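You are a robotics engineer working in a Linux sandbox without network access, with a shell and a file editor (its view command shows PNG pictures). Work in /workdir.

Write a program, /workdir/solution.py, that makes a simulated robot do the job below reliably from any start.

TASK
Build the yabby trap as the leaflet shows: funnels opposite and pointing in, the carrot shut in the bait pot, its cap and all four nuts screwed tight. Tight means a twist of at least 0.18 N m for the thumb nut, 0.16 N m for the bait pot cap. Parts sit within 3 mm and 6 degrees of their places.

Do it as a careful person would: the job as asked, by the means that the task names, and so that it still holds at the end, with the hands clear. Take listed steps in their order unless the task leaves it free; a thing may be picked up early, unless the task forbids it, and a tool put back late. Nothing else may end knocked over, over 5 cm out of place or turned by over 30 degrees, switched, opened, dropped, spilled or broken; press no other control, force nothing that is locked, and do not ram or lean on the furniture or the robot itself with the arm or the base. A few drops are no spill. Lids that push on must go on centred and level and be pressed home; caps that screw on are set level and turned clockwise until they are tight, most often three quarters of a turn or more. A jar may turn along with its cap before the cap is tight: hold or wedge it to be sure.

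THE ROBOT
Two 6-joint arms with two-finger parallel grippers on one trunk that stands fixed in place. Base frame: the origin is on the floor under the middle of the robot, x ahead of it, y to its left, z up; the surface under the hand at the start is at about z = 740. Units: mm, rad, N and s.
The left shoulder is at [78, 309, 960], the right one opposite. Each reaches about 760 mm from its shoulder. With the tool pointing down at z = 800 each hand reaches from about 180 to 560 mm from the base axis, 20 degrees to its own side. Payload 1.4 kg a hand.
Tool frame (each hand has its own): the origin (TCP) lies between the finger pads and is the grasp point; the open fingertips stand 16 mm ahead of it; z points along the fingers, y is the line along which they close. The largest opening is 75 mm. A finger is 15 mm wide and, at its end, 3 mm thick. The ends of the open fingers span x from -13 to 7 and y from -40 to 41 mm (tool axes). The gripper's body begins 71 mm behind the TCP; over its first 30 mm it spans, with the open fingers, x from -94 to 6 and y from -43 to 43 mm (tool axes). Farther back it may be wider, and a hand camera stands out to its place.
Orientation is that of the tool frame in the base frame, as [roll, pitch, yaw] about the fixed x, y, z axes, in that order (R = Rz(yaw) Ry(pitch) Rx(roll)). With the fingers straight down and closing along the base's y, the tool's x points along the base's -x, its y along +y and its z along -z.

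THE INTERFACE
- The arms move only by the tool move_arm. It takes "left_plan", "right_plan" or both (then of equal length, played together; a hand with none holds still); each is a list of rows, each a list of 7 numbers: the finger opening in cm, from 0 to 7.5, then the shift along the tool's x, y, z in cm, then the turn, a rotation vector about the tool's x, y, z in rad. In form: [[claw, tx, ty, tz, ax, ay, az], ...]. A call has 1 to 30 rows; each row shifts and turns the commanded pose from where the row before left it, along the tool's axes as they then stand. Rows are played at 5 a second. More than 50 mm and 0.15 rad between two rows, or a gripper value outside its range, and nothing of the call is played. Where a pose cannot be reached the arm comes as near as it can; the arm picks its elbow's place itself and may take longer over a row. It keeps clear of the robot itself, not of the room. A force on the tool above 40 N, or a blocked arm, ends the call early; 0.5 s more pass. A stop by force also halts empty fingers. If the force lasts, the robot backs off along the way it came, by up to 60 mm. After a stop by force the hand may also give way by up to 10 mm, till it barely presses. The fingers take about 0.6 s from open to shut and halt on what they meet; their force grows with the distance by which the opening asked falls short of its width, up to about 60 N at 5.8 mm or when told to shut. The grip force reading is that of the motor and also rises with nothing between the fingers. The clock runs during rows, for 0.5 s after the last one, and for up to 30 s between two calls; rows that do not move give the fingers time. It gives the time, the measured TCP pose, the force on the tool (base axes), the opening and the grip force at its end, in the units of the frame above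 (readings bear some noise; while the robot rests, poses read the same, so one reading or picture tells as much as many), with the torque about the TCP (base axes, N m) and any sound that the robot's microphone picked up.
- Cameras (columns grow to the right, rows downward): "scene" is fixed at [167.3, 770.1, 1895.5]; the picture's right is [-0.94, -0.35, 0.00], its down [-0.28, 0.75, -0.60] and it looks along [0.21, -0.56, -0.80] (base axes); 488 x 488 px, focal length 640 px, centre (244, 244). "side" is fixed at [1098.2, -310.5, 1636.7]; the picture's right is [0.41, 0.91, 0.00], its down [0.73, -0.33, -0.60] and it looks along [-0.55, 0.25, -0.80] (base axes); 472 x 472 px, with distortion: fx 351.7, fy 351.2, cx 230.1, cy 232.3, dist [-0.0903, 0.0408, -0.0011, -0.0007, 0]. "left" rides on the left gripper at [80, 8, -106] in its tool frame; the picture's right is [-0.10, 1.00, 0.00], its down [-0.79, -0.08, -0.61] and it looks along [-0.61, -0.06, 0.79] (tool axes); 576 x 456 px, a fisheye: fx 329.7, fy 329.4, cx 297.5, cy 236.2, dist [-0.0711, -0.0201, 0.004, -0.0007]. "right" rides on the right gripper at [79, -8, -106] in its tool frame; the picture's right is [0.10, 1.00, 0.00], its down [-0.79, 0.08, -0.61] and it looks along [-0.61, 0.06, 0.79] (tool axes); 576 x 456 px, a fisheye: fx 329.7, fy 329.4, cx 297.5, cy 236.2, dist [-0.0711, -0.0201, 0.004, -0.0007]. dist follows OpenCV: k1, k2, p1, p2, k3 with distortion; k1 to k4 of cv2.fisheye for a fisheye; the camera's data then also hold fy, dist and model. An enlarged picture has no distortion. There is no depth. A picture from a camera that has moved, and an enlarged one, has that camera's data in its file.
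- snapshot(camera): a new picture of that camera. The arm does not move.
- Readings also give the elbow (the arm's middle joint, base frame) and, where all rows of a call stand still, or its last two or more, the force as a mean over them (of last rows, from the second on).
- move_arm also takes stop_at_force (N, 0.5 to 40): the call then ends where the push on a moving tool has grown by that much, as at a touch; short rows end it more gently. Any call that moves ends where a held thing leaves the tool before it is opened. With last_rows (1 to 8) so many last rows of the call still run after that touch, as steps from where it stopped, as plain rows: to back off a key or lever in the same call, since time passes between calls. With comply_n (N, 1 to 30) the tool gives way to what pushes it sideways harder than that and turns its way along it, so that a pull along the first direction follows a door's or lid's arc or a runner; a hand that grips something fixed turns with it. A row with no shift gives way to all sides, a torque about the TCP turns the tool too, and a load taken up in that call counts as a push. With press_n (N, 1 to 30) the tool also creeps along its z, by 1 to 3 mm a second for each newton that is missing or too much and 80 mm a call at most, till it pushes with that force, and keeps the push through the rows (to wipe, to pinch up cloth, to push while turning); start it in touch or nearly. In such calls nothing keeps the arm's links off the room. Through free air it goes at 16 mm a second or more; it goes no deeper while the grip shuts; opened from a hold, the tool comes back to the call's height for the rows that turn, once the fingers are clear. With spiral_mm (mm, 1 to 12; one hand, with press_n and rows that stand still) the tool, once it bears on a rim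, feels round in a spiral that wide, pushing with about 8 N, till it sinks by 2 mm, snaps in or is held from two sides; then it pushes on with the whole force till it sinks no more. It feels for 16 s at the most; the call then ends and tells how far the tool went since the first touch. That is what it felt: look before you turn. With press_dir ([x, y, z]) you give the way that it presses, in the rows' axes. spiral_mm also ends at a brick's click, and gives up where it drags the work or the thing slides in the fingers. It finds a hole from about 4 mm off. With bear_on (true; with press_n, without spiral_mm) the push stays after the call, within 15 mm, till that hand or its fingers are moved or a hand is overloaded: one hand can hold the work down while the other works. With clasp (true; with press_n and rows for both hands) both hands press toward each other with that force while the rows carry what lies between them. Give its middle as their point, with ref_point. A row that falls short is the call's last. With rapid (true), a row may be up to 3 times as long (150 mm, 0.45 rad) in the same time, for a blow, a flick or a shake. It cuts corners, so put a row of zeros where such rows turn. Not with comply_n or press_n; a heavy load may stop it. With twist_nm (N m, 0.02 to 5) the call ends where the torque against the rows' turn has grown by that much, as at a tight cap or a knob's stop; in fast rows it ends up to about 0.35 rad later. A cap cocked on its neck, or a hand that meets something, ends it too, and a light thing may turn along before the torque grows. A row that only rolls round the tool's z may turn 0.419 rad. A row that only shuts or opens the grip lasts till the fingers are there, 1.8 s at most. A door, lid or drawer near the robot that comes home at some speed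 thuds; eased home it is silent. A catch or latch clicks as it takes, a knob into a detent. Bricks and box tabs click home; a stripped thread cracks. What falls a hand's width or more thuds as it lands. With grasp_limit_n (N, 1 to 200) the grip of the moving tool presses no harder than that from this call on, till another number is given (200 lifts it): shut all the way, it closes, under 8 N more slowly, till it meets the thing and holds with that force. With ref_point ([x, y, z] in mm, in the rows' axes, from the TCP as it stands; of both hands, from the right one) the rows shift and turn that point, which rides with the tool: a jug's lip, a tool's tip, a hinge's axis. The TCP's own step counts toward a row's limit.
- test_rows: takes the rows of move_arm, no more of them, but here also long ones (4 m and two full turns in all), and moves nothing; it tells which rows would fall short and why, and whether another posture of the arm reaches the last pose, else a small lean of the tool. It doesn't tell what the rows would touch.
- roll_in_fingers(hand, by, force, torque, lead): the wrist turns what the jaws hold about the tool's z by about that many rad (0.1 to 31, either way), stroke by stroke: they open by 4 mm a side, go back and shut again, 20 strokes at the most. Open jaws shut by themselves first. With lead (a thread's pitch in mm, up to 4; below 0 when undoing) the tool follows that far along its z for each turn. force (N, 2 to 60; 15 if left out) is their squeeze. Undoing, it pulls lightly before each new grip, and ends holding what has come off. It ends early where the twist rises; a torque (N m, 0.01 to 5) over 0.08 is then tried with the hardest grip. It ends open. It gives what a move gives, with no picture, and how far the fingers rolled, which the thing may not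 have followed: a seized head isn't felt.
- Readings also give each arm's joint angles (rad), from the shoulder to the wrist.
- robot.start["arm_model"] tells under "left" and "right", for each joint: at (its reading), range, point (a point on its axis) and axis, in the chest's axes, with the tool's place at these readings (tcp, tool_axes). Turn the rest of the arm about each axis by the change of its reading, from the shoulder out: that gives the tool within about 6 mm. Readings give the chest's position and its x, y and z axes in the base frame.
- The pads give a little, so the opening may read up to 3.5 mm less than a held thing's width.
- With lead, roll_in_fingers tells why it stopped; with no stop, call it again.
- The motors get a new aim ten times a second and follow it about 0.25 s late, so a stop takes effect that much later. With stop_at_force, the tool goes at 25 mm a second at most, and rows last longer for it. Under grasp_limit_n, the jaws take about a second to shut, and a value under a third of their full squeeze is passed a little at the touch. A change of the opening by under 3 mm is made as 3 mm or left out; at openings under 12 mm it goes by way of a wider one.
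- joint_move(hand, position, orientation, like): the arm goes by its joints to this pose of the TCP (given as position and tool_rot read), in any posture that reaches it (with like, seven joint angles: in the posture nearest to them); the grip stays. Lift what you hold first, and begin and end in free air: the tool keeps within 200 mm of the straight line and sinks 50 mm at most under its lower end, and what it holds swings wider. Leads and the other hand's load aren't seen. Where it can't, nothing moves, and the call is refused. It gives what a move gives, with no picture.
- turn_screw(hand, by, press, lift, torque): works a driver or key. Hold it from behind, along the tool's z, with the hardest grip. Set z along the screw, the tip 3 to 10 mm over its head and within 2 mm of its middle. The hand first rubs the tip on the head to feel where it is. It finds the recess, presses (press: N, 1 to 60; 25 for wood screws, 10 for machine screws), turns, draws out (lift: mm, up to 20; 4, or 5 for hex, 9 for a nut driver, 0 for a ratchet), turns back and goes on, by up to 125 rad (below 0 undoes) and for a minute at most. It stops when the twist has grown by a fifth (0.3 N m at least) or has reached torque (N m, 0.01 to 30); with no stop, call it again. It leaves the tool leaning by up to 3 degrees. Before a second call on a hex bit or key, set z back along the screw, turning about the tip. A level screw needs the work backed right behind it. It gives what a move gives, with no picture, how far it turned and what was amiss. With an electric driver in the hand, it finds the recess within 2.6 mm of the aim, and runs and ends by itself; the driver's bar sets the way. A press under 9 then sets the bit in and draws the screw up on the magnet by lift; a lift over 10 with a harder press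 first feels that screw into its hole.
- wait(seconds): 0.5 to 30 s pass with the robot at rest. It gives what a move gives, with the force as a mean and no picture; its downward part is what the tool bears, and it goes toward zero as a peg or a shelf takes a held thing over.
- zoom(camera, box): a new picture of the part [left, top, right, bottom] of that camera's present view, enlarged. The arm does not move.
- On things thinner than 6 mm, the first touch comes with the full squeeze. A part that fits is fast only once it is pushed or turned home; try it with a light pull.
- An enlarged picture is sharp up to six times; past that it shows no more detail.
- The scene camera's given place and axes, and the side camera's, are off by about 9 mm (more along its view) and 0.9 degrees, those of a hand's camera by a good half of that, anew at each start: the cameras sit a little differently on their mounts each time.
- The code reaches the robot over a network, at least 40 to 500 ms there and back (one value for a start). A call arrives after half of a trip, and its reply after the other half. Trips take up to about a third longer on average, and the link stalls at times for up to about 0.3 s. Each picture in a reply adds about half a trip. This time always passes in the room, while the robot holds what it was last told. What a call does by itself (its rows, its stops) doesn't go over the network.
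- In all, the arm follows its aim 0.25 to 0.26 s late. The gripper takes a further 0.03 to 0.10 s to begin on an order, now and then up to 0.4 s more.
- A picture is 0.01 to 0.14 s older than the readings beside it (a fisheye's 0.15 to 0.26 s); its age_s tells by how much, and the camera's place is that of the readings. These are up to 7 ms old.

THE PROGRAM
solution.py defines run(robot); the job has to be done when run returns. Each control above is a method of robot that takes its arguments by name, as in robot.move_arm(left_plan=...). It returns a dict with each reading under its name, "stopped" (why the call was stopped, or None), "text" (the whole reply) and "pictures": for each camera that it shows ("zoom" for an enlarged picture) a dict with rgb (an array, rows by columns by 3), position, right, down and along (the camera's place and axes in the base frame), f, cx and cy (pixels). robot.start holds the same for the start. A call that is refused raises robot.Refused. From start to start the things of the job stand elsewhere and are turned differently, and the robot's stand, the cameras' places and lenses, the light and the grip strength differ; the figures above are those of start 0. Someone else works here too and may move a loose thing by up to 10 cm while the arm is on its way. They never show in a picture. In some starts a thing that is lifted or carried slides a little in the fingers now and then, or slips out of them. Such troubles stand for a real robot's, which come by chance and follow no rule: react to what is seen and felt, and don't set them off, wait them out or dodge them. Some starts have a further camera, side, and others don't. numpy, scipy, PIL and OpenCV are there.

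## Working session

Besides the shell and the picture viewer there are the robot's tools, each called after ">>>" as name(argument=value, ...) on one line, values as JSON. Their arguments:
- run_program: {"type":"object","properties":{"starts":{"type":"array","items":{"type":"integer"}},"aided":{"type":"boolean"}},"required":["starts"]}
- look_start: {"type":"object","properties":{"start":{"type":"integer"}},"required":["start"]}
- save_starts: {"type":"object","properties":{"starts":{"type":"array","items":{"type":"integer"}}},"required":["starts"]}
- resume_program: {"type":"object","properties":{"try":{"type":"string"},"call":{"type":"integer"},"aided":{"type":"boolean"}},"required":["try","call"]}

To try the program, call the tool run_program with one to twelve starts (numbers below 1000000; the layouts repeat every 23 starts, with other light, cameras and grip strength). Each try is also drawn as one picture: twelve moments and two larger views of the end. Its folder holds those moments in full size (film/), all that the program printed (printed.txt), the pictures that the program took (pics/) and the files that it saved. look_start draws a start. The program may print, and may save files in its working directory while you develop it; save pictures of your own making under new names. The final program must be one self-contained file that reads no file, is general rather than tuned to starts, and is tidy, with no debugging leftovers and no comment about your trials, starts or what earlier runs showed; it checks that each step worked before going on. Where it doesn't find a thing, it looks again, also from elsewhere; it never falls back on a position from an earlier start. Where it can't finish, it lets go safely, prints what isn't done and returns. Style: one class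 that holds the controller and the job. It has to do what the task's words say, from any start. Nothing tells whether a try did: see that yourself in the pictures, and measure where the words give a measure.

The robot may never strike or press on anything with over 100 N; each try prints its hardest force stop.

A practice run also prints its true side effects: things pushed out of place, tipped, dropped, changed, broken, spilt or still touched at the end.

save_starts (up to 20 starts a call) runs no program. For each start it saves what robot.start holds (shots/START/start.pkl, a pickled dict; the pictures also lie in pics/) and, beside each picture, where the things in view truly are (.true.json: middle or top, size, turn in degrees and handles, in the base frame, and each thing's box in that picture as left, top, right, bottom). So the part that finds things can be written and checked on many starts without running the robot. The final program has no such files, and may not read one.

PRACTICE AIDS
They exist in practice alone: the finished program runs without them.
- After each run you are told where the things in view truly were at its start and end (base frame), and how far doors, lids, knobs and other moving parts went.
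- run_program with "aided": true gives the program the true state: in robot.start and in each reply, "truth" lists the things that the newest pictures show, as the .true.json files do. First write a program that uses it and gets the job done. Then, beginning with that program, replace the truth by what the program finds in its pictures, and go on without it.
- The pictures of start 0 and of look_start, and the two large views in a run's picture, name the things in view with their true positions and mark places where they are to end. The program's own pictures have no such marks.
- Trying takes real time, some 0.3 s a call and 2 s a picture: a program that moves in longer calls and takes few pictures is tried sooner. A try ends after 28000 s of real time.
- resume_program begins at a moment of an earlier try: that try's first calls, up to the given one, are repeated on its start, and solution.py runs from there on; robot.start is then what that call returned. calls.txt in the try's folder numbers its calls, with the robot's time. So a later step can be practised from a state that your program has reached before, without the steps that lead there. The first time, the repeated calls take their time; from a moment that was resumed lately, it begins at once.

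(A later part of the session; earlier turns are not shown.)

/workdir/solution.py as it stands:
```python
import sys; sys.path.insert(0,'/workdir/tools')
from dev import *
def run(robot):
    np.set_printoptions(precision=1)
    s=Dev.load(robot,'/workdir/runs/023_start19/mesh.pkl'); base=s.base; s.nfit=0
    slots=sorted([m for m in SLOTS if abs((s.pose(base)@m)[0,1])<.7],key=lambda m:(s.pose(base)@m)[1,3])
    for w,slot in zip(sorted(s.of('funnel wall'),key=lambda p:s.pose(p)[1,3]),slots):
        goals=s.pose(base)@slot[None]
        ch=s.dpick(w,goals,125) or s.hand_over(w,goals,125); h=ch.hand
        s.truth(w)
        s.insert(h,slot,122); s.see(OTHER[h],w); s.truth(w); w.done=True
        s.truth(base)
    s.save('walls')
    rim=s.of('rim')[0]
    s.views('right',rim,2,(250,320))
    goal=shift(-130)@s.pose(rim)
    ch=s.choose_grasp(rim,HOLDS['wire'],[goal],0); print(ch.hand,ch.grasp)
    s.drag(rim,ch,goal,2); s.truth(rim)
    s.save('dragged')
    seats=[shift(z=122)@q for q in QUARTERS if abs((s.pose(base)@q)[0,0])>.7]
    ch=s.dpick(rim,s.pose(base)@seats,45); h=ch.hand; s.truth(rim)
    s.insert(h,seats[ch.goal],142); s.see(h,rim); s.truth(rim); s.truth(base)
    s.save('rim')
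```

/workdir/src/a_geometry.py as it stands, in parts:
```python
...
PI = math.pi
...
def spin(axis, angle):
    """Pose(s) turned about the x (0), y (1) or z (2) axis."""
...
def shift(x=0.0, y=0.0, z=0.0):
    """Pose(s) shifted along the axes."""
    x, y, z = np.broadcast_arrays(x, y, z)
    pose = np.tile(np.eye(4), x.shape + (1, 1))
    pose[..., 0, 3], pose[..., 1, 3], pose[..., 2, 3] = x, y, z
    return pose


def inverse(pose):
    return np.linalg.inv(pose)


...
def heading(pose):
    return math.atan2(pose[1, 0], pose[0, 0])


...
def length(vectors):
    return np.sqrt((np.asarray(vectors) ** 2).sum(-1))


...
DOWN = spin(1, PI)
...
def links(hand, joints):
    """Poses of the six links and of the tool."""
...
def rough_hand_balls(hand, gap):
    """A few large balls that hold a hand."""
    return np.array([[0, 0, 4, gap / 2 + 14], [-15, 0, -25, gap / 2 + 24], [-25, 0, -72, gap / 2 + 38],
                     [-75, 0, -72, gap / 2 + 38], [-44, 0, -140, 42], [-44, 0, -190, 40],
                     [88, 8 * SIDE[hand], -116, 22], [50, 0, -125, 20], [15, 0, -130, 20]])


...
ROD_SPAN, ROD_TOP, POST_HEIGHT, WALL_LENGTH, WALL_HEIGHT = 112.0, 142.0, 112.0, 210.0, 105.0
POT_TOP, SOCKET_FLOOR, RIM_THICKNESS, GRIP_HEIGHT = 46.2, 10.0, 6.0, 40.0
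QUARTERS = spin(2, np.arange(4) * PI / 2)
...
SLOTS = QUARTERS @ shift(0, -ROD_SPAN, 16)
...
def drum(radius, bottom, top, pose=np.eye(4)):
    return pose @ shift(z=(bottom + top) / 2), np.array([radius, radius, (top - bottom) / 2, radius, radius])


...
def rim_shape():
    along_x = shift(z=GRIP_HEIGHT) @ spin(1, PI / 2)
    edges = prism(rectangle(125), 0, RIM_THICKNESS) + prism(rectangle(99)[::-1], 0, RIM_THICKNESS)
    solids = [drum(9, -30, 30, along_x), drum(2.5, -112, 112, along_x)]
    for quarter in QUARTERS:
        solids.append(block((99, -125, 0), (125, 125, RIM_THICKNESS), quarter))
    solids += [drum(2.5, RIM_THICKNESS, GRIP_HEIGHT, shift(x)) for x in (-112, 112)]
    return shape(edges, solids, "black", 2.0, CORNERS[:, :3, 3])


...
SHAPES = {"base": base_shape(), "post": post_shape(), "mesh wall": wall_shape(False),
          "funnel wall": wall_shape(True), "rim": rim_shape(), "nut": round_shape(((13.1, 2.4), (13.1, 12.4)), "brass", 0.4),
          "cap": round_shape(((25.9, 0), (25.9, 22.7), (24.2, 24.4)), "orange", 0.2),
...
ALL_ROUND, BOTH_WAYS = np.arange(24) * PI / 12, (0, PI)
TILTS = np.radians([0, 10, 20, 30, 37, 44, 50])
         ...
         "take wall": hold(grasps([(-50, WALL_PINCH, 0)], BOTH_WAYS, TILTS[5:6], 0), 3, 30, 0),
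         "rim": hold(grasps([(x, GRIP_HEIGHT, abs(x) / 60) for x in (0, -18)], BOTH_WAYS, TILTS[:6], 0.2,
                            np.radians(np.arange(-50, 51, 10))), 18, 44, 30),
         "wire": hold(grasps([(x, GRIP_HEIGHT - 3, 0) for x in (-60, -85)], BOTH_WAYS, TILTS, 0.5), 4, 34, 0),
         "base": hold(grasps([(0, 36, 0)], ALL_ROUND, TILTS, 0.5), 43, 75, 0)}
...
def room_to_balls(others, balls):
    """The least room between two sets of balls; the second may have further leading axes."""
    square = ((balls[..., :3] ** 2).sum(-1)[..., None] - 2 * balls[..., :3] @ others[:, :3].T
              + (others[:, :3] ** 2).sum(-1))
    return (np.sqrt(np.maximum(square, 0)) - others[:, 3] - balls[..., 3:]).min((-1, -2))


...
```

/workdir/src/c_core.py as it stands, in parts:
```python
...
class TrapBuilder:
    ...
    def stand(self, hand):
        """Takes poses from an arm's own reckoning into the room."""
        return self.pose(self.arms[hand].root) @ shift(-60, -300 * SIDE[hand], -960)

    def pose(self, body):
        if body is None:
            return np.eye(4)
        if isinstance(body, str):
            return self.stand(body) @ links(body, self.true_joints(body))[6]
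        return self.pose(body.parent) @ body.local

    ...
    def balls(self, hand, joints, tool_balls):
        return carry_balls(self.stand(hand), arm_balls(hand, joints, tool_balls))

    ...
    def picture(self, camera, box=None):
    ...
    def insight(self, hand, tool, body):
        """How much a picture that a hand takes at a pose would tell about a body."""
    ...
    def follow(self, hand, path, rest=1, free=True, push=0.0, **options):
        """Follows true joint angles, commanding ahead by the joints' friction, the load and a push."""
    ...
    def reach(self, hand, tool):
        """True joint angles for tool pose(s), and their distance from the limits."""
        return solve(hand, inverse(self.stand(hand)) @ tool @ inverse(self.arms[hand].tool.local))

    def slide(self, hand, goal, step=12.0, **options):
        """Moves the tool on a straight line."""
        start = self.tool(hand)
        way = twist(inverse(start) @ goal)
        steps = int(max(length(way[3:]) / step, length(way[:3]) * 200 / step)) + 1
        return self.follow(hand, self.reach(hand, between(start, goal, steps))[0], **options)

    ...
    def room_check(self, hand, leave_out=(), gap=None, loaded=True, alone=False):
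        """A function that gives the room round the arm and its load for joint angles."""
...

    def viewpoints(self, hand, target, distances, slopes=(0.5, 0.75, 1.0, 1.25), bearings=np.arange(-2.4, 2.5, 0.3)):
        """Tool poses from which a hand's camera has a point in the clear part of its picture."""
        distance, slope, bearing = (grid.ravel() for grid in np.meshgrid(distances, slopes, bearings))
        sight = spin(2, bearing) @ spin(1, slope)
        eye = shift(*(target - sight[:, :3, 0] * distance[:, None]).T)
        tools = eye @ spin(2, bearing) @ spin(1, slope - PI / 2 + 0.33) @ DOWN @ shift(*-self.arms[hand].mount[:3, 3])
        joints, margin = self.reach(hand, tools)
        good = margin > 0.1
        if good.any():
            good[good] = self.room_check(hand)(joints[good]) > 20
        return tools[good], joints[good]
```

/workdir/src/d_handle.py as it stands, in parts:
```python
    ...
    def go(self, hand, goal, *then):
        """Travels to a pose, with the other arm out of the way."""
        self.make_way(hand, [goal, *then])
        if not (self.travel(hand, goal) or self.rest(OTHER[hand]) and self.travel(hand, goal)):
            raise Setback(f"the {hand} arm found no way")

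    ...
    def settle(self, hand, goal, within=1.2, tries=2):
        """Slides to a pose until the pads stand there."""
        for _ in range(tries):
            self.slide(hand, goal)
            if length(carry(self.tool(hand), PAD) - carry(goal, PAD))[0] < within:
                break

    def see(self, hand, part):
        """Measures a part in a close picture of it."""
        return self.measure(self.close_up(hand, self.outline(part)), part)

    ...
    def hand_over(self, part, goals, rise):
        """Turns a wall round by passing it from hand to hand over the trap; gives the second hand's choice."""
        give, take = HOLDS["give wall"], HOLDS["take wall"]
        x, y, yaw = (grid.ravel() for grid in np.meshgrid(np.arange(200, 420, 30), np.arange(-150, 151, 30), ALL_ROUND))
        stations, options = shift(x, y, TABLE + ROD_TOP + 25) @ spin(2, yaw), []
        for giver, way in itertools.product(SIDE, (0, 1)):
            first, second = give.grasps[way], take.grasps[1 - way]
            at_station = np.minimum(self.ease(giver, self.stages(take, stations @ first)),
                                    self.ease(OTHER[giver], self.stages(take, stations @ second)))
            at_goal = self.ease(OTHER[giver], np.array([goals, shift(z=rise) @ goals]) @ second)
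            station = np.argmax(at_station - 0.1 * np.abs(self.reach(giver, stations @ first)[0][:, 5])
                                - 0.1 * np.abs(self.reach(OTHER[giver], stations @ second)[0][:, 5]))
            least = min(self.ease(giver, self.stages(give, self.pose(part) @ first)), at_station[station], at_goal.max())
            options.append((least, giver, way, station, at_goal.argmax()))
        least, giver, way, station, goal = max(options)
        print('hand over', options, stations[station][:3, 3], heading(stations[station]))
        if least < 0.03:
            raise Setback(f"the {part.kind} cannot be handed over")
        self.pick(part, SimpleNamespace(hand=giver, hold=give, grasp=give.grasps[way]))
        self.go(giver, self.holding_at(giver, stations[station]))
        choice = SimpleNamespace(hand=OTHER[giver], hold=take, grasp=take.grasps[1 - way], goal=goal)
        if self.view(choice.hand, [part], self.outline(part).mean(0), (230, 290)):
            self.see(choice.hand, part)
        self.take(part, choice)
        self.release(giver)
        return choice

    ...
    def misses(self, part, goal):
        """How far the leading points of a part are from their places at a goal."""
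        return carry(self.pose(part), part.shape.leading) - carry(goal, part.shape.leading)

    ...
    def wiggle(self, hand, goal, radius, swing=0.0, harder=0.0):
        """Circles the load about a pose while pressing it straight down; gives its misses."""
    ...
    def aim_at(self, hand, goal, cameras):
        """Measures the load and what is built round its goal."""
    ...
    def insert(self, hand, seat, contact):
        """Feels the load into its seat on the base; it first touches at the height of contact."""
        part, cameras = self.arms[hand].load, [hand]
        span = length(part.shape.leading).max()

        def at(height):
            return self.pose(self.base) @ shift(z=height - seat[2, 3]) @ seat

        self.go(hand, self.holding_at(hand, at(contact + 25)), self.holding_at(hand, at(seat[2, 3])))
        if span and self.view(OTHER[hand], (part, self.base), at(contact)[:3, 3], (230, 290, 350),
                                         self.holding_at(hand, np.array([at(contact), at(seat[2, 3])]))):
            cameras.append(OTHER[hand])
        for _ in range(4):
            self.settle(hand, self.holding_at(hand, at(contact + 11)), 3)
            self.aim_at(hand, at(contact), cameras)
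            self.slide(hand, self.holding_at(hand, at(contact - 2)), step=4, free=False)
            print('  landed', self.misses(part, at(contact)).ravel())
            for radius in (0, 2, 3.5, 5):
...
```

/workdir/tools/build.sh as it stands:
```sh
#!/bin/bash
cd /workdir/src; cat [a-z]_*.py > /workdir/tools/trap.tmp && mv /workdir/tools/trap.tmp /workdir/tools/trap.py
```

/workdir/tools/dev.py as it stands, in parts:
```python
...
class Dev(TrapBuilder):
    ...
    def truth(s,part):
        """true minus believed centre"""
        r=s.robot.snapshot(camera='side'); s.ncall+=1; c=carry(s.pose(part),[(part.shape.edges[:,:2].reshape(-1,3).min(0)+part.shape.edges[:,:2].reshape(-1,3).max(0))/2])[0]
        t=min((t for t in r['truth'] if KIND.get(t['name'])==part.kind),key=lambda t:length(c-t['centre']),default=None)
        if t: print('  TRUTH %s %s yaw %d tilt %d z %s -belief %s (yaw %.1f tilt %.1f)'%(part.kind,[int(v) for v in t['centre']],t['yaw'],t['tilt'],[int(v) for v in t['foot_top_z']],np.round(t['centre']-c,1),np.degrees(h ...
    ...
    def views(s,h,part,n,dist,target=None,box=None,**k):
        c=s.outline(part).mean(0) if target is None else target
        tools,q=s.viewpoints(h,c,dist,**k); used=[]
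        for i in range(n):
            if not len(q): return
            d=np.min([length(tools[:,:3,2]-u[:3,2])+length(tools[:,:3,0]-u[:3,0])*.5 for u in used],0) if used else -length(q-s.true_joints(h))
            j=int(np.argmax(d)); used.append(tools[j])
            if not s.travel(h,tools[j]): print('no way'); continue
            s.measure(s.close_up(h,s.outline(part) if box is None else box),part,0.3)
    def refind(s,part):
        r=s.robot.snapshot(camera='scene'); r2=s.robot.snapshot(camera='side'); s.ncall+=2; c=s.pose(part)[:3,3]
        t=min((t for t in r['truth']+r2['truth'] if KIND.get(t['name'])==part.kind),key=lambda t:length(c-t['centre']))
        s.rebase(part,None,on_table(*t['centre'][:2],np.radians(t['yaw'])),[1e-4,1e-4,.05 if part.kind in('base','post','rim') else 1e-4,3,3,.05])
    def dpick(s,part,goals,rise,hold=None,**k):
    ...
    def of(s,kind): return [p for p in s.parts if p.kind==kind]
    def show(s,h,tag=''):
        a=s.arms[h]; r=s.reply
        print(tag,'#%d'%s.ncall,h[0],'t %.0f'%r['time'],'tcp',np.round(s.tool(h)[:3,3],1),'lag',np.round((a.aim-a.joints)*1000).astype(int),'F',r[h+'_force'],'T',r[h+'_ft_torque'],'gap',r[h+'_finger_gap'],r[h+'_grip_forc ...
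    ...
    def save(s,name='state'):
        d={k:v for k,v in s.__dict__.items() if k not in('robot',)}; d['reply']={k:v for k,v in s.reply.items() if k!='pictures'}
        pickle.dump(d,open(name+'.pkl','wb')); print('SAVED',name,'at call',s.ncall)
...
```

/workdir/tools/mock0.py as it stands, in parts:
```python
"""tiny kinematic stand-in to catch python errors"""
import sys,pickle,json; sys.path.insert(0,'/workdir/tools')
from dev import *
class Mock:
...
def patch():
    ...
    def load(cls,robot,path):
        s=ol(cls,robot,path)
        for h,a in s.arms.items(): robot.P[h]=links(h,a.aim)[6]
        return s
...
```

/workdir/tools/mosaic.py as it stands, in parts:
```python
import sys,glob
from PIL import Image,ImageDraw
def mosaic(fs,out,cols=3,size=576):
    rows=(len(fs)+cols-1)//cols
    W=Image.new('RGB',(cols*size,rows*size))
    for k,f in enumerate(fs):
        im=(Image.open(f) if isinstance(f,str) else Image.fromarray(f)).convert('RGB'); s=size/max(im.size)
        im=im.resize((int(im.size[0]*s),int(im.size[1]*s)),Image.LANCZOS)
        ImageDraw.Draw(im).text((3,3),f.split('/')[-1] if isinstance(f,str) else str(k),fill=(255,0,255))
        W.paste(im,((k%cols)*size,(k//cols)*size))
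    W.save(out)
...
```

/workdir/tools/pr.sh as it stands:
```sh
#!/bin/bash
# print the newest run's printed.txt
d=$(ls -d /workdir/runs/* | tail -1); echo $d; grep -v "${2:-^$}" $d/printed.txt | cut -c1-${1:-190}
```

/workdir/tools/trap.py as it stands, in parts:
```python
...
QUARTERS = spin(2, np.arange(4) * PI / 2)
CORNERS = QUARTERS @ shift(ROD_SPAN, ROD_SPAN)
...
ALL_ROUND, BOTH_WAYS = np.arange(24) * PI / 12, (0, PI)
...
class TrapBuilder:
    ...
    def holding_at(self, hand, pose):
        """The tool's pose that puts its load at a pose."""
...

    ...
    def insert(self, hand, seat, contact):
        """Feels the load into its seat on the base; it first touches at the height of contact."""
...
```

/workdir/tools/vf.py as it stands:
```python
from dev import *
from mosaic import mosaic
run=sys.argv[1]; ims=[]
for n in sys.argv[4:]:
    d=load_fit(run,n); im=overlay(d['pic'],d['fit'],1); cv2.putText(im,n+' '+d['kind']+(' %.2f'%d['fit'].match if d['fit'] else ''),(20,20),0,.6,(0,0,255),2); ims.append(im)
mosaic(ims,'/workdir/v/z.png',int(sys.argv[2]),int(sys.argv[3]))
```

View /workdir/v/z.png

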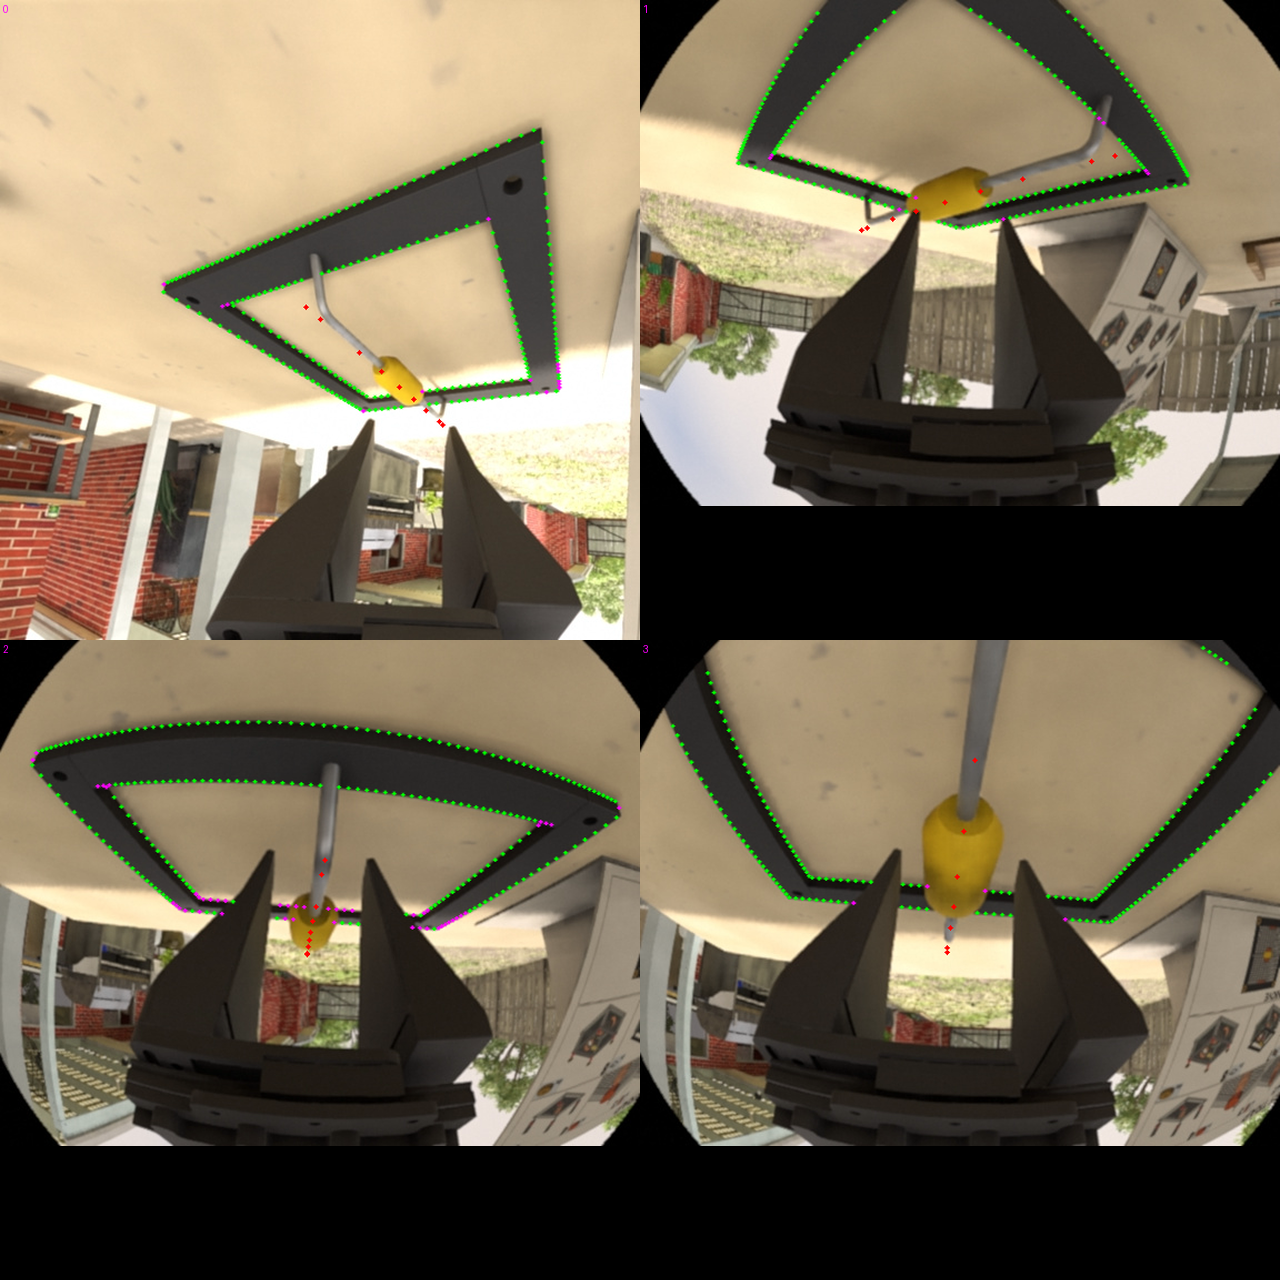

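```bash
cd /workdir; cat > /tmp/dbg.py <<'E'
import sys; sys.path.insert(0,'/workdir/tools')
from mock0 import *
patch()
s=Dev.load(Mock(19),'/workdir/runs/023_start19/mesh.pkl'); base=s.base
slots=sorted([m for m in SLOTS if abs((s.pose(base)@m)[0,1])<.7],key=lambda m:(s.pose(base)@m)[1,3])
w=s.of('funnel wall')[0]; ch=s.dpick(w,s.pose(base)@slots[0][None],125); h=ch.hand
at=lambda z: s.pose(base)@shift(z=z-16)@slots[0]
s.go(h,s.holding_at(h,at(147)),s.holding_at(h,at(16)))
print(s.tool('right')[:3,3])
for D in ((230,),(290,),(350,),(420,)):
  for sl in (0.1,.3,.5,.75,1,1.25):
    tools,joints=s.viewpoints('right',at(122)[:3,3],D,slopes=(sl,))
    n=len(tools)
    for tool in s.holding_at(h,np.array([at(122),at(16)])):
        coming=s.balls(h,s.reach(h,tool)[0],rough_hand_balls(h,40))
        good=room_to_balls(coming,s.balls('right',joints,rough_hand_balls('right',75)))>25
        tools,joints=tools[good],joints[good]
    print(D,sl,n,len(tools),[(round(heading(t@DOWN),1),int(s.insight('right',t,w)),int(s.insight('right',t,base))) for t in tools])
E
python3 /tmp/dbg.py
```

```text
PICK funnel wall left from [551.31 251.01] to [305.81 -99.35 756.  ] tilt 30 at [ -3.63   0.   104.29]
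[ 255.18 -390.9  1008.58]
(230,) 0.1 1 0 []
(230,) 0.3 0 0 []
(230,) 0.5 0 0 []
(230,) 0.75 0 0 []
(230,) 1 0 0 []
(230,) 1.25 0 0 []
(290,) 0.1 1 1 [(1.2, 11, 17)]
(290,) 0.3 3 0 []
(290,) 0.5 0 0 []
(290,) 0.75 0 0 []
(290,) 1 0 0 []
(290,) 1.25 0 0 []
(350,) 0.1 0 0 []
(350,) 0.3 0 0 []
(350,) 0.5 0 0 []
(350,) 0.75 0 0 []
(350,) 1 0 0 []
(350,) 1.25 0 0 []
(420,) 0.1 0 0 []
(420,) 0.3 0 0 []
(420,) 0.5 0 0 []
(420,) 0.75 0 0 []
(420,) 1 0 0 []
(420,) 1.25 0 0 []
```

```bash
cd /workdir; python3 - <<'E'
p='src/c_core.py'; s=open(p).read()
old=s[s.index('    def viewpoints(self'):]
new='''    def viewpoints(self, hand, target, distances, slopes=(0.15, 1.35)):
        """Free tool poses, drawn at random, from which a hand's camera has a point in the clear part of its picture."""
        lows, highs = np.transpose([distances, slopes, (-PI, PI), (-0.6, 0.6), (-0.4, 0.4), (0.15, 0.5)])
        distance, slope, bearing, roll, aside, ahead = self.random.uniform(lows, highs, (4000, 6)).T
        eyes = shift(*target) @ spin(2, bearing) @ spin(1, slope) @ shift(-distance) @ spin(0, roll) @ spin(2, aside)
        tools = eyes @ spin(1, ahead - PI / 2) @ DOWN @ shift(*-self.arms[hand].mount[:3, 3])
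        joints, margin = self.reach(hand, tools)
        good = np.flatnonzero(margin > 0.1)[:300]
        good = good[self.room_check(hand, gap=75)(joints[good]) > 20]
        return tools[good], joints[good]
'''
s=s.replace(old,new); open(p,'w').write(s)
p='src/d_handle.py'; s=open(p).read()
s=s.replace("(230, 290, 350)","(200, 380)").replace("(230, 290))","(200, 300))")
open(p,'w').write(s)
p='src/a_geometry.py'; s=open(p).read()
s=s.replace("46.2, 10.0, 6.0, 40.0","46.2, 10.0, 6.5, 36.0")
s=s.replace("[drum(9, -30, 30, along_x), drum(2.5, -112, 112, along_x)]","[drum(13, -28, 28, along_x), drum(3, -108, 108, along_x)]")
s=s.replace("drum(2.5, RIM_THICKNESS, GRIP_HEIGHT, shift(x)) for x in (-112, 112)","drum(4, RIM_THICKNESS, GRIP_HEIGHT, shift(x)) for x in (-109, 109)")
s=s.replace("for x in (0, -18)], BOTH_WAYS","for x in (0, -10)], BOTH_WAYS").replace("), 18, 44, 30)","), 25, 48, 30)")
s=s.replace("GRIP_HEIGHT - 3, 0) for x in (-60, -85)], BOTH_WAYS, TILTS, 0.5), 4,","GRIP_HEIGHT - 1, 0) for x in (-60, -80)], BOTH_WAYS, TILTS, 0.5), 5,")
open(p,'w').write(s)
E
tools/build.sh; cat > /tmp/dbg.py <<'E'
import sys; sys.path.insert(0,'/workdir/tools')
from mock0 import *
patch()
s=Dev.load(Mock(19),'/workdir/runs/023_start19/mesh.pkl'); base=s.base
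slots=sorted([m for m in SLOTS if abs((s.pose(base)@m)[0,1])<.7],key=lambda m:(s.pose(base)@m)[1,3])
w=s.of('funnel wall')[0]; ch=s.dpick(w,s.pose(base)@slots[0][None],125); h=ch.hand
at=lambda z: s.pose(base)@shift(z=z-16)@slots[0]
s.go(h,s.holding_at(h,at(147)),s.holding_at(h,at(16)))
print(s.tool('right')[:3,3])
for D in ((200,380),(380,500)):
    tools,joints=s.viewpoints('right',at(122)[:3,3],D)
    n=len(tools)
    for tool in s.holding_at(h,np.array([at(122),at(16)])):
        coming=s.balls(h,s.reach(h,tool)[0],rough_hand_balls(h,40))
        good=room_to_balls(coming,s.balls('right',joints,rough_hand_balls('right',75)))>25
        tools,joints=tools[good],joints[good]
    print(D,n,len(tools),[(round(heading(t@DOWN),1),int(s.insight('right',t,w)),int(s.insight('right',t,base))) for t in tools[:40]])
E
python3 /tmp/dbg.py
```

```text
PICK funnel wall left from [551.31 251.01] to [305.81 -99.35 756.  ] tilt 30 at [ -3.63   0.   104.29]
[ 255.18 -390.9  1008.58]
(200, 380) 22 5 [(0.4, 11, 13), (0.4, 11, 14), (1.2, 11, 12), (1.9, 11, 15), (1.2, 9, 11)]
(380, 500) 14 14 [(0.7, 10, 11), (0.1, 11, 11), (0.5, 9, 11), (1.7, 9, 13), (1.7, 8, 13), (1.3, 8, 9), (0.7, 9, 9), (1.5, 8, 13), (0.8, 10, 11), (-0.3, 10, 12), (0.7, 9, 13), (1.1, 9, 12), (0.5, 9, 11), (1.3, 10, 11)]
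```

```bash
cd /workdir; python3 - <<'E'
p='src/c_core.py'; s=open(p).read()
old=s[s.index('    def viewpoints(self'):]
new='''    def viewpoints(self, hand, target, distances):
        """Free postures, drawn at random, from which a hand's camera has a point in the clear part of its picture."""
        joints = self.random.uniform([-1.8, -1.0, 0.8, -1.3, 0.9, -1.9], [1.8, 1.5, 2.8, 1.4, 2.2, 1.9], (30000, 6))
        tools = self.stand(hand) @ links(hand, joints)[6] @ self.arms[hand].tool.local
        eyes = tools @ self.cameras[hand].local
        seen = np.einsum("nij,ni->nj", eyes[:, :3, :3], target - eyes[:, :3, 3])
        away = length(seen)
        good = (away > distances[0]) & (away < distances[1]) & (seen[:, 2] > 0) & (tools[:, 2, 2] < -0.2)
        good &= (np.abs(seen[:, 0] / away) < 0.4) & (np.abs(seen[:, 1] / away + 0.3) < 0.18)
        good[good] = length(self.reach(hand, tools[good])[0] - joints[good]) < 0.01
        good = np.flatnonzero(good)[:300]
        good = good[self.room_check(hand, gap=75)(joints[good]) > 20]
        return tools[good], joints[good]
'''
s=s.replace(old,new); open(p,'w').write(s)
E
tools/build.sh; time python3 /tmp/dbg.py
```

```text
PICK funnel wall left from [551.31 251.01] to [305.81 -99.35 756.  ] tilt 30 at [ -3.63   0.   104.29]
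[ 255.18 -390.9  1008.58]
(200, 380) 12 4 [(-0.5, 11, 12), (0.3, 10, 12), (-0.3, 12, 14), (0.1, 8, 11)]
(380, 500) 2 2 [(1.1, 9, 12), (1.8, 7, 8)]
real	0m0.774s
user	0m0.866s
sys	0m0.093s
```

```bash
cd /workdir; python3 - <<'E'
p='src/c_core.py'; s=open(p).read()
old=s[s.index('    def viewpoints(self'):]
new='''    def viewpoints(self, hand, target, distances):
        """Free tool poses, drawn at random, from which a hand's camera has a point in the clear part of its picture."""
        lows, highs = np.transpose([distances, (0.1, 1.35), (-2.6, 2.6), (-0.7, 0.7), (-0.4, 0.4), (0.15, 0.5)])
        distance, slope, bearing, roll, aside, ahead = self.random.uniform(lows, highs, (12000, 6)).T
        eyes = shift(*target) @ spin(2, bearing) @ spin(1, slope) @ shift(-distance) @ spin(0, roll) @ spin(2, aside)
        tools = eyes @ spin(1, ahead - PI / 2) @ DOWN @ shift(*-self.arms[hand].mount[:3, 3])
        joints, margin = self.reach(hand, tools)
        good = np.flatnonzero((margin > 0.1) & (np.abs(joints[:, 4] - PI / 2) < 0.8))[:400]
        good = good[self.room_check(hand, gap=75)(joints[good]) > 20]
        return tools[good], joints[good]
'''
s=s.replace(old,new); open(p,'w').write(s)
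p='src/d_handle.py'; s=open(p).read()
s=s.replace("(200, 380)","(200, 450)")
s+='''
    def turn(self, hand, axis, grasp, yaws, sink=0.0, **options):
        """Turns the tool about an upright axis from one yaw to another while it sinks."""
        parts = np.linspace(0, 1, int(abs(yaws[1] - yaws[0]) / 0.12) + 2)[1:]
        poses = axis @ shift(z=-sink * parts) @ spin(2, yaws[0] + (yaws[1] - yaws[0]) * parts) @ grasp
        return self.follow(hand, self.reach(hand, poses)[0], free=False, **options)

    def sweep(self, hand, axis, grasp):
        """The first and last yaw of the longest clockwise turn that a hand can make about an upright axis."""
        yaws = np.arange(PI, -3 * PI, -0.05)
        good = np.r_[False, self.reach(hand, axis @ spin(2, yaws) @ grasp)[1] > 0.12, False]
        first, last = np.flatnonzero(np.diff(good)).reshape(-1, 2).T
        best = np.argmax(last - first)
        return yaws[first[best]], yaws[last[best] - 1]
'''
open(p,'w').write(s)
p='tools/dev.py'; s=open(p).read()
s=s.replace("s.viewpoints(h,c,dist,**k)","s.viewpoints(h,c,(min(dist),max(dist)+10))")
open(p,'w').write(s)
E
tools/build.sh; time python3 /tmp/dbg.py; cat > solution.py <<'E'
import sys; sys.path.insert(0,'/workdir/tools')
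from dev import *
def run(robot):
    np.set_printoptions(precision=1)
    s=Dev.load(robot,'/workdir/runs/024_start19/dragged.pkl'); base=s.base; s.nfit=0
    rim=s.of('rim')[0]
    for p in s.of('nut')+s.of('cap'): s.refind(p)
    seats=[shift(z=122)@q for q in QUARTERS if abs((s.pose(base)@q)[0,0])>.7]
    ch=s.dpick(rim,s.pose(base)@seats,45); h=ch.hand; s.truth(rim); s.show(h)
    s.insert(h,seats[ch.goal],142); s.see(h,rim); s.truth(rim); s.truth(base)
    s.save('rim')
    nut=min(s.of('nut'),key=lambda p:s.pose(p)[0,3])
    corner=max(CORNERS,key=lambda c:(s.pose(base)@c)[0,3]-(s.pose(base)@c)[1,3])
    ch=s.dpick(nut,s.pose(base)@corner@shift(z=140)@spin(2,ALL_ROUND),30,'upright nut'); h=ch.hand; s.truth(nut); s.show(h)
    axis=lambda z: s.pose(base)@corner@shift(z=z)
    hi,lo=s.sweep(h,axis(150),inverse(nut.local)); print(hi,lo)
    s.go(h,s.holding_at(h,axis(170)@spin(2,hi)))
    s.settle(h,s.holding_at(h,axis(153)@spin(2,hi)),3)
    s.aim_at(h,axis(142),[h]); s.truth(nut)
    s.save('nuthover')
    s.slide(h,s.holding_at(h,axis(138)@spin(2,hi)),step=4,free=False); print(s.misses(nut,axis(142))); s.truth(nut)
    for r in (0,1.5):
        print(s.wiggle(h,axis(142)@spin(2,hi),r)); s.truth(nut); s.aim_at(h,axis(142),[h]); print(s.misses(nut,axis(142)))
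    s.save('nuton')
E
```

```text
PICK funnel wall left from [551.31 251.01] to [305.81 -99.35 756.  ] tilt 30 at [ -3.63   0.   104.29]
[ 255.18 -390.9  1008.58]
(200, 380) 16 4 [(1.4, 12, 12), (0.9, 11, 13), (1.4, 12, 16), (0.0, 13, 14)]
(380, 500) 42 40 [(0.3, 10, 11), (1.6, 8, 10), (1.1, 7, 12), (1.5, 9, 11), (0.1, 10, 11), (-0.1, 11, 12), (0.3, 10, 12), (0.1, 9, 12), (1.7, 10, 11), (-0.2, 10, 12), (1.5, 8, 8), (0.3, 8, 13), (0.9, 9, 11), (1.1, 8, 12), (0.8, 9, 13), (0.9, 10, 11), (1.0, 9, 12), (0.5, 9, 12), (0.4, 9, 14), (0.6, 10, 11), (1.5, 8, 11), (0.4, 9, 12), (1.7, 9, 12), (1.1, 9, 11), (0.9, 8, 12), (1.2, 7, 9), (0.3, 10, 11), (1.3, 8, 9), (0.5, 9, 11), (0.9, 7, 12), (1.7, 10, 13), (0.3, 8, 10), (0.7, 11, 12), (0.3, 9, 10), (1.4, 10, 11), (1.4, 9, 10), (0.7, 10, 10), (0.1, 9, 11), (1.6, 8, 13), (1.6, 10, 12)]
real	0m1.040s
user	0m1.112s
sys	0m0.103s
```

>>> resume_program(try="024_start19", call=275, aided=true)

```text
start 19: the program ran to its end; ended at 574 s after 70 calls; force stops 0; side effects: yt nut1 is still touched; picture: runs/025_start19/film.png
truly, at the start (base frame, mm): yabby trap base middle [301.0, 7.0, 811.0], turned -177.0 degrees; corner post middle [362.0, 451.0, 796.0], turned -102.0 degrees; mesh wall middle [556.0, 143.0, 800.0], turned 2.0 degrees; corner post middle [420.0, 386.0, 796.0], turned -99.0 degrees; mesh wall middle [554.0, 197.0, 800.0], turned 2.0 degrees; corner post middle [465.0, 511.0, 796.0], turned -89.0 degrees; funnel wall middle [551.0, 260.0, 800.0], turned 2.0 degrees; corner post middle [354.0, 334.0, 796.0], turned -70.0 degrees; funnel wall middle [550.0, 314.0, 800.0], turned 2.0 degrees; carrot chunk middle [428.0, -336.0, 764.0], turned -105.0 degrees; top rim middle [767.0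, -253.0, 764.0], turned -5.0 degrees; thumb nut middle [344.0, -422.0, 746.0], turned 110.0 degrees; thumb nut middle [302.0, -204.0, 746.0], turned 41.0 degrees; thumb nut middle [543.0, -369.0, 746.0], turned -108.0 degrees; thumb nut middle [521.0, -574.0, 746.0], turned -37.0 degrees; bait pot cap middle [497.0, -134.0, 752.0], turned -16.0 degrees
truly, at the end (base frame, mm): yabby trap base middle [307.0, 12.0, 811.0], turned 180.0 degrees; corner post middle [419.0, -100.0, 806.0], turned 179.0 degrees; mesh wall middle [418.0, 11.0, 808.0], turned -90.0 degrees; corner post middle [194.0, 124.0, 806.0], turned -91.0 degrees; mesh wall middle [195.0, 12.0, 808.0], turned -90.0 degrees; corner post middle [418.0, 123.0, 806.0], turned -90.0 degrees; funnel wall middle [308.0, -90.0, 808.0], turned 0.0 degrees; corner post middle [195.0, -99.0, 806.0], turned -88.0 degrees; funnel wall middle [305.0, 114.0, 808.0], turned 180.0 degrees; carrot chunk middle [428.0, -336.0, 764.0], turned -105.0 degrees; top rim middle [306.0, 11.0, 886.0], turned 0.0 degrees; thumb nut middle [344.0, -422.0, 746.0], turned 110.0 degrees; thumb nut middle [419.0, -100.0, 882.0], turned 167.0 degrees; thumb nut middle [525.0, -384.0, 746.0], turned -69.0 degrees; thumb nut middle [521.0, -574.0, 746.0], turned -37.0 degrees; bait pot cap middle [484.0, -133.0, 752.0], turned -20.0 degrees
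. -204.] to [418.6 -98.7 880. ] tilt 0 at [ 1.  -0.3 18.5]
  fit 34 pic 324 right nut OK match 0.82 n 49 surprise 0.8 stout -0.7 move [ 0.   0.   0.   1.2 -0.2 -0. ] (0.08s)
  fit 35 pic 326 right nut OK match 0.87 n 43 surprise 0.9 stout -0.8 move [ 0.   0.  -0.  -0.  -0.1 -0.1] (0.06s)
  TRUTH nut [303, -203, 782] yaw 48 tilt 0 z [775, 789] -belief [ 0.  -0.6 -0.8] (yaw 40.8 tilt 0.3)
 #329 r t 552 tcp [ 302.4 -202.7  794. ] lag [ -7 -15  -6   4  -1  -5] F [1.8, -0.4, -2.9] T [0.03, -0.05, 0.03] gap 23.1 54.5
-1.908407346410189 -5.9584073464101746
  fit 36 pic 333 right base OK match 0.56 n 158 surprise 0.7 stout 0.0 move [ 0.   0.  -0.  -0.2  0.  -0.3] (0.02s)
  fit 37 pic 333 right nut OK match 0.93 n 17 surprise 1.1 stout -0.9 move [-0.   0.6 -0.   0.6 -0.1 -0.9] (0.05s)
  fit 38 pic 334 right base OK match 0.52 n 223 surprise 1.9 stout 0.1 move [-0.  -0.1 -0.1  0.1  0.2  0.2] (0.02s)
  fit 39 pic 334 right nut OK match 0.89 n 24 surprise 1.9 stout -0.6 move [-0.   0.7  0.2  0.2  0.   0.1] (0.01s)
  TRUTH nut [418, -100, 900] yaw 167 tilt 0 z [894, 907] -belief [ 0.6 -1.5  0.3] (yaw 160.8 tilt 1.5)
SAVED nuthover at call 335
[[ 0.5  1.3 -2.4]]
  TRUTH nut [419, -100, 887] yaw 167 tilt 1 z [880, 894] -belief [ 0.1 -2.5  0. ] (yaw 160.7 tilt 0.4)
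[[-0.3  0.1 -5.4]]
  TRUTH nut [418, -100, 884] yaw 167 tilt 1 z [877, 891] -belief [-0.2 -1.4 -0. ] (yaw 160.4 tilt 0.2)
  fit 40 pic 340 right base OK match 0.56 n 164 surprise 1.5 stout 0.3 move [ 0.1 -0.1 -0.1  0.1  0.6 -0.4] (0.02s)
  fit 41 pic 340 right nut OK match 0.93 n 18 surprise 0.8 stout -0.1 move [-0.4 -1.6 -0.   0.1  0.  -0.7] (0.04s)
  fit 42 pic 341 right base OK match 0.56 n 165 surprise 0.9 stout 0.2 move [ 0.  -0.  -0.  -0.   0.1 -0.1] (0.02s)
  fit 43 pic 341 right nut OK match 0.94 n 19 surprise 0.4 stout -0.1 move [-0.1 -0.7  0.   0.2 -0.  -0.2] (0.01s)
[[-1.4 -0.1 -6.4]]
[[-0.1  1.4 -8.8]]
  TRUTH nut [419, -100, 882] yaw 167 tilt 0 z [876, 889] -belief [ 0.6 -2.6  1.4] (yaw 160.1 tilt 0.2)
  fit 44 pic 344 right base OK match 0.58 n 168 surprise 1.9 stout -0.4 move [-0.  -0.   0.1  0.6 -0.5  0. ] (0.02s)
  fit 45 pic 344 right nut OK match 0.91 n 19 surprise 0.5 stout 0.2 move [-0.3 -0.5 -0.2  0.1 -0.1  0.1] (0.05s)
  fit 46 pic 345 right base OK match 0.57 n 172 surprise 0.7 stout -0.2 move [-0.  -0.  -0.   0.1 -0.1 -0. ] (0.02s)
  fit 47 pic 345 right nut OK match 0.90 n 19 surprise 0.5 stout 0.2 move [-0.1 -0.2 -0.2 -0.  -0.1  0. ] (0.01s)
[[-1.   0.4 -8.4]]
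SAVED nuton at call 345
```

```bash
cd /workdir; tools/pr.sh 150 | head -52; python3 tools/vf.py runs/025_start19 3 500 4 14 16 35 39 47
```

```text
/workdir/runs/025_start19
PICK rim right from [ 631.6 -253.6] to [306.7  13.4 862. ] tilt 30 at [-3.6  0.  44.3]
  fit 1 pic 287 right rim OK match 0.93 n 184 surprise 1.8 stout 1.1 move [ 0.   0.  -0.1  0.1  0.4 -0.6] (0.02s)
  fit 2 pic 289 right rim OK match 0.94 n 174 surprise 2.0 stout 1.5 move [ 0.   0.  -0.   0.3 -0.  -0.3] (0.02s)
  TRUTH rim [631, -254, 790] yaw -5 tilt 0 z [765, 815] -belief [-0.8 -0.9 20.4] (yaw -4.6 tilt 0.3)
 #292 r t 508 tcp [ 627.1 -252.9  812.3] lag [ -5 -28 -27   0  -2  -3] F [1.1, -0.3, -3.6] T [0.01, -0.12, 0.02] gap 24.9 54.0
  fit 3 pic 296 right base REJECTED match 0.44 n 92 surprise 1.8 stout 0.1 move [ 0.   0.  -0.1 -1.   0.5  0.2] (0.02s)
  fit 4 pic 296 right rim OK match 0.88 n 179 surprise 0.9 stout 0.9 move [-0.1 -0.1 -0.2 -0.3 -0.1  0.1] (0.07s)
  fit 5 pic 297 right base OK match 0.77 n 20 surprise 1.9 stout -0.7 move [ 0.1 -0.  -0.1 -0.4  1.3 -0.4] (0.23s)
  fit 6 pic 297 right rim OK match 0.90 n 370 surprise 1.7 stout 1.1 move [ 0.  -0.1  0.1 -0.1  0.1  0. ] (0.01s)
  fit 7 pic 298 right base OK match 0.53 n 90 surprise 3.8 stout 0.0 move [-0.1  0.  -0.1 -1.3 -0.8 -0.1] (0.02s)
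  fit 8 pic 298 right rim OK match 0.89 n 245 surprise 2.2 stout -0.1 move [0.  0.1 0.1 0.4 0.  0.1] (0.01s)
  fit 9 pic 299 right base OK match 0.56 n 102 surprise 1.9 stout -0.7 move [ 0.1 -0.   0.   0.2  0.2  0.2] (0.01s)
  fit 10 pic 299 right rim OK match 0.91 n 320 surprise 1.6 stout -0.3 move [-0.1  0.   0.   0.1  0.   0.1] (0.01s)
  fit 11 pic 300 right base OK match 0.81 n 18 surprise 0.8 stout -0.7 move [-0.  0. -0.  0.  0.  0.] (0.01s)
  fit 12 pic 300 right rim OK match 0.98 n 396 surprise 2.0 stout 1.1 move [-0.1 -0.1 -0.   0.   0.1  0.1] (0.02s)
  fit 13 pic 301 left base OK match 0.58 n 113 surprise 1.1 stout -0.5 move [ 0.  -0.  -0.1  0.7  0.4 -0.2] (0.02s)
  fit 14 pic 301 left rim OK match 0.65 n 154 surprise 0.8 stout -0.5 move [-0.3  0.2  0.2  0.  -0.2 -0.2] (0.04s)
  fit 15 pic 302 left base OK match 0.88 n 26 surprise 1.7 stout -1.1 move [-0.   0.  -0.  -0.1 -0.2  0.3] (0.01s)
  fit 16 pic 302 left rim OK match 0.88 n 238 surprise 3.0 stout 1.2 move [-0.  -0.2 -0.2  0.1  0.2 -0.1] (0.05s)
  fit 17 pic 303 left base OK match 0.71 n 132 surprise 1.3 stout 0.0 move [-0.  -0.   0.   0.2 -0.1 -0. ] (0.02s)
  fit 18 pic 303 left rim OK match 0.68 n 143 surprise 1.5 stout -0.7 move [-0.1 -0.1  0.1  0.  -0.1  0. ] (0.01s)
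  fit 19 pic 304 left base OK match 0.76 n 93 surprise 1.2 stout -0.4 move [-0.   0.   0.   0.  -0.1 -0.1] (0.02s)
  fit 20 pic 304 left rim OK match 0.70 n 79 surprise 1.1 stout -0.6 move [-0.  -0.   0.   0.1 -0.1 -0. ] (0.01s)
  fit 21 pic 305 left base OK match 0.72 n 23 surprise 1.5 stout -1.1 move [ 0.   0.  -0.   0.   0.   0.1] (0.02s)
  fit 22 pic 305 left rim OK match 0.83 n 118 surprise 2.1 stout 1.4 move [ 0.1 -0.   0.   0.   0.1  0. ] (0.01s)
  landed [-0.9  1.5 -0.7 -0.9  1.2 -0.7 -0.6  1.2 -0.8 -0.6  1.5 -0.8]
  wiggle 0 [-2.  -1.  -4.1 -2.  -1.9 -2.9 -1.1 -1.8 -1.5 -1.1 -1.  -2.7]
  wiggle 2 [ -1.1  -0.8 -10.5  -1.1  -0.9  -9.2  -0.9  -0.9  -7.3  -0.9  -0.8  -8.6]
  fit 23 pic 309 left base OK match 0.62 n 64 surprise 1.4 stout -1.1 move [ 0.   0.  -0.   0.   0.1  0.1] (0.01s)
  fit 24 pic 309 left rim OK match 0.53 n 153 surprise 0.8 stout -0.1 move [ 0.2  0.4  0.2 -0.1 -0.1  0.2] (0.04s)
  fit 25 pic 310 left base OK match 0.74 n 11 surprise 1.0 stout -0.3 move [-0.   0.  -0.  -0.1  0.   0.1] (0.01s)
  fit 26 pic 310 left rim OK match 0.52 n 231 surprise 2.9 stout 1.3 move [-0.2 -0.3 -0.3  0.3 -0.2 -0.3] (0.05s)
  fit 27 pic 311 left base OK match 0.83 n 86 surprise 0.7 stout 0.0 move [-0.  -0.   0.   0.1 -0.  -0. ] (0.02s)
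  fit 28 pic 311 left rim OK match 0.51 n 138 surprise 1.4 stout -0.9 move [-0.   0.  -0.  -0.2  0.1  0.2] (0.01s)
  fit 29 pic 312 left base OK match 0.90 n 71 surprise 0.6 stout -0.3 move [ 0. -0.  0.  0. -0. -0.] (0.01s)
  fit 30 pic 312 left rim OK match 0.54 n 87 surprise 1.1 stout -0.8 move [-0. -0. -0. -0.  0.  0.] (0.01s)
  fit 31 pic 313 left base REJECTED none (0.00s)
  fit 32 pic 313 left rim OK match 0.87 n 85 surprise 1.5 stout 1.4 move [-0.  -0.  -0.  -0.   0.   0.1] (0.01s)
  seen [ -0.8  -1.3 -10.9  -0.7  -0.8  -8.9  -1.3  -0.8  -7.   -1.3  -1.3  -9. ]
  lower [-1.  -0.5  0.  -1.  -0.8  0.6 -0.7 -0.8  1.1 -0.7 -0.5  0.5]
  seat 0 [-0.8 -1.1 -0.6 -0.8 -0.9  0.2 -0.9 -0.9  0.7 -0.9 -1.1 -0.1]
  fit 33 pic 320 right rim OK match 0.64 n 180 surprise 2.4 stout 1.9 move [ 0.   0.  -0.1 -0.9 -0.3 -0.3] (0.06s)
  TRUTH rim [306, 12, 886] yaw 0 tilt 0 z [862, 911] -belief [-0.3 -1.4 20.8] (yaw -0.2 tilt 0.1)
  TRUTH base [307, 12, 811] yaw 180 tilt 0 z [740, 882] -belief [ 0.3 -1.5  0. ] (yaw 179.9 tilt 0.0)
SAVED rim at call 322
PICK nut right from [ 302. -204.] to [418.6 -98.7 880. ] tilt 0 at [ 1.  -0.3 18.5]
  fit 34 pic 324 right nut OK match 0.82 n 49 surprise 0.8 stout -0.7 move [ 0.   0.   0.   1.2 -0.2 -0. ] (0.08s)
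  fit 35 pic 326 right nut OK match 0.87 n 43 surprise 0.9 stout -0.8 move [ 0.   0.  -0.  -0.  -0.1 -0.1] (0.06s)
  TRUTH nut [303, -203, 782] yaw 48 tilt 0 z [775, 789] -belief [ 0.  -0.6 -0.8] (yaw 40.8 tilt 0.3)
 #329 r t 552 tcp [ 302.4 -202.7  794. ] lag [ -7 -15  -6   4  -1  -5] F [1.8, -0.4, -2.9] T [0.03, -0.05, 0.03] gap 23.1 54.5
-1.908407346410189 -5.9584073464101746
```

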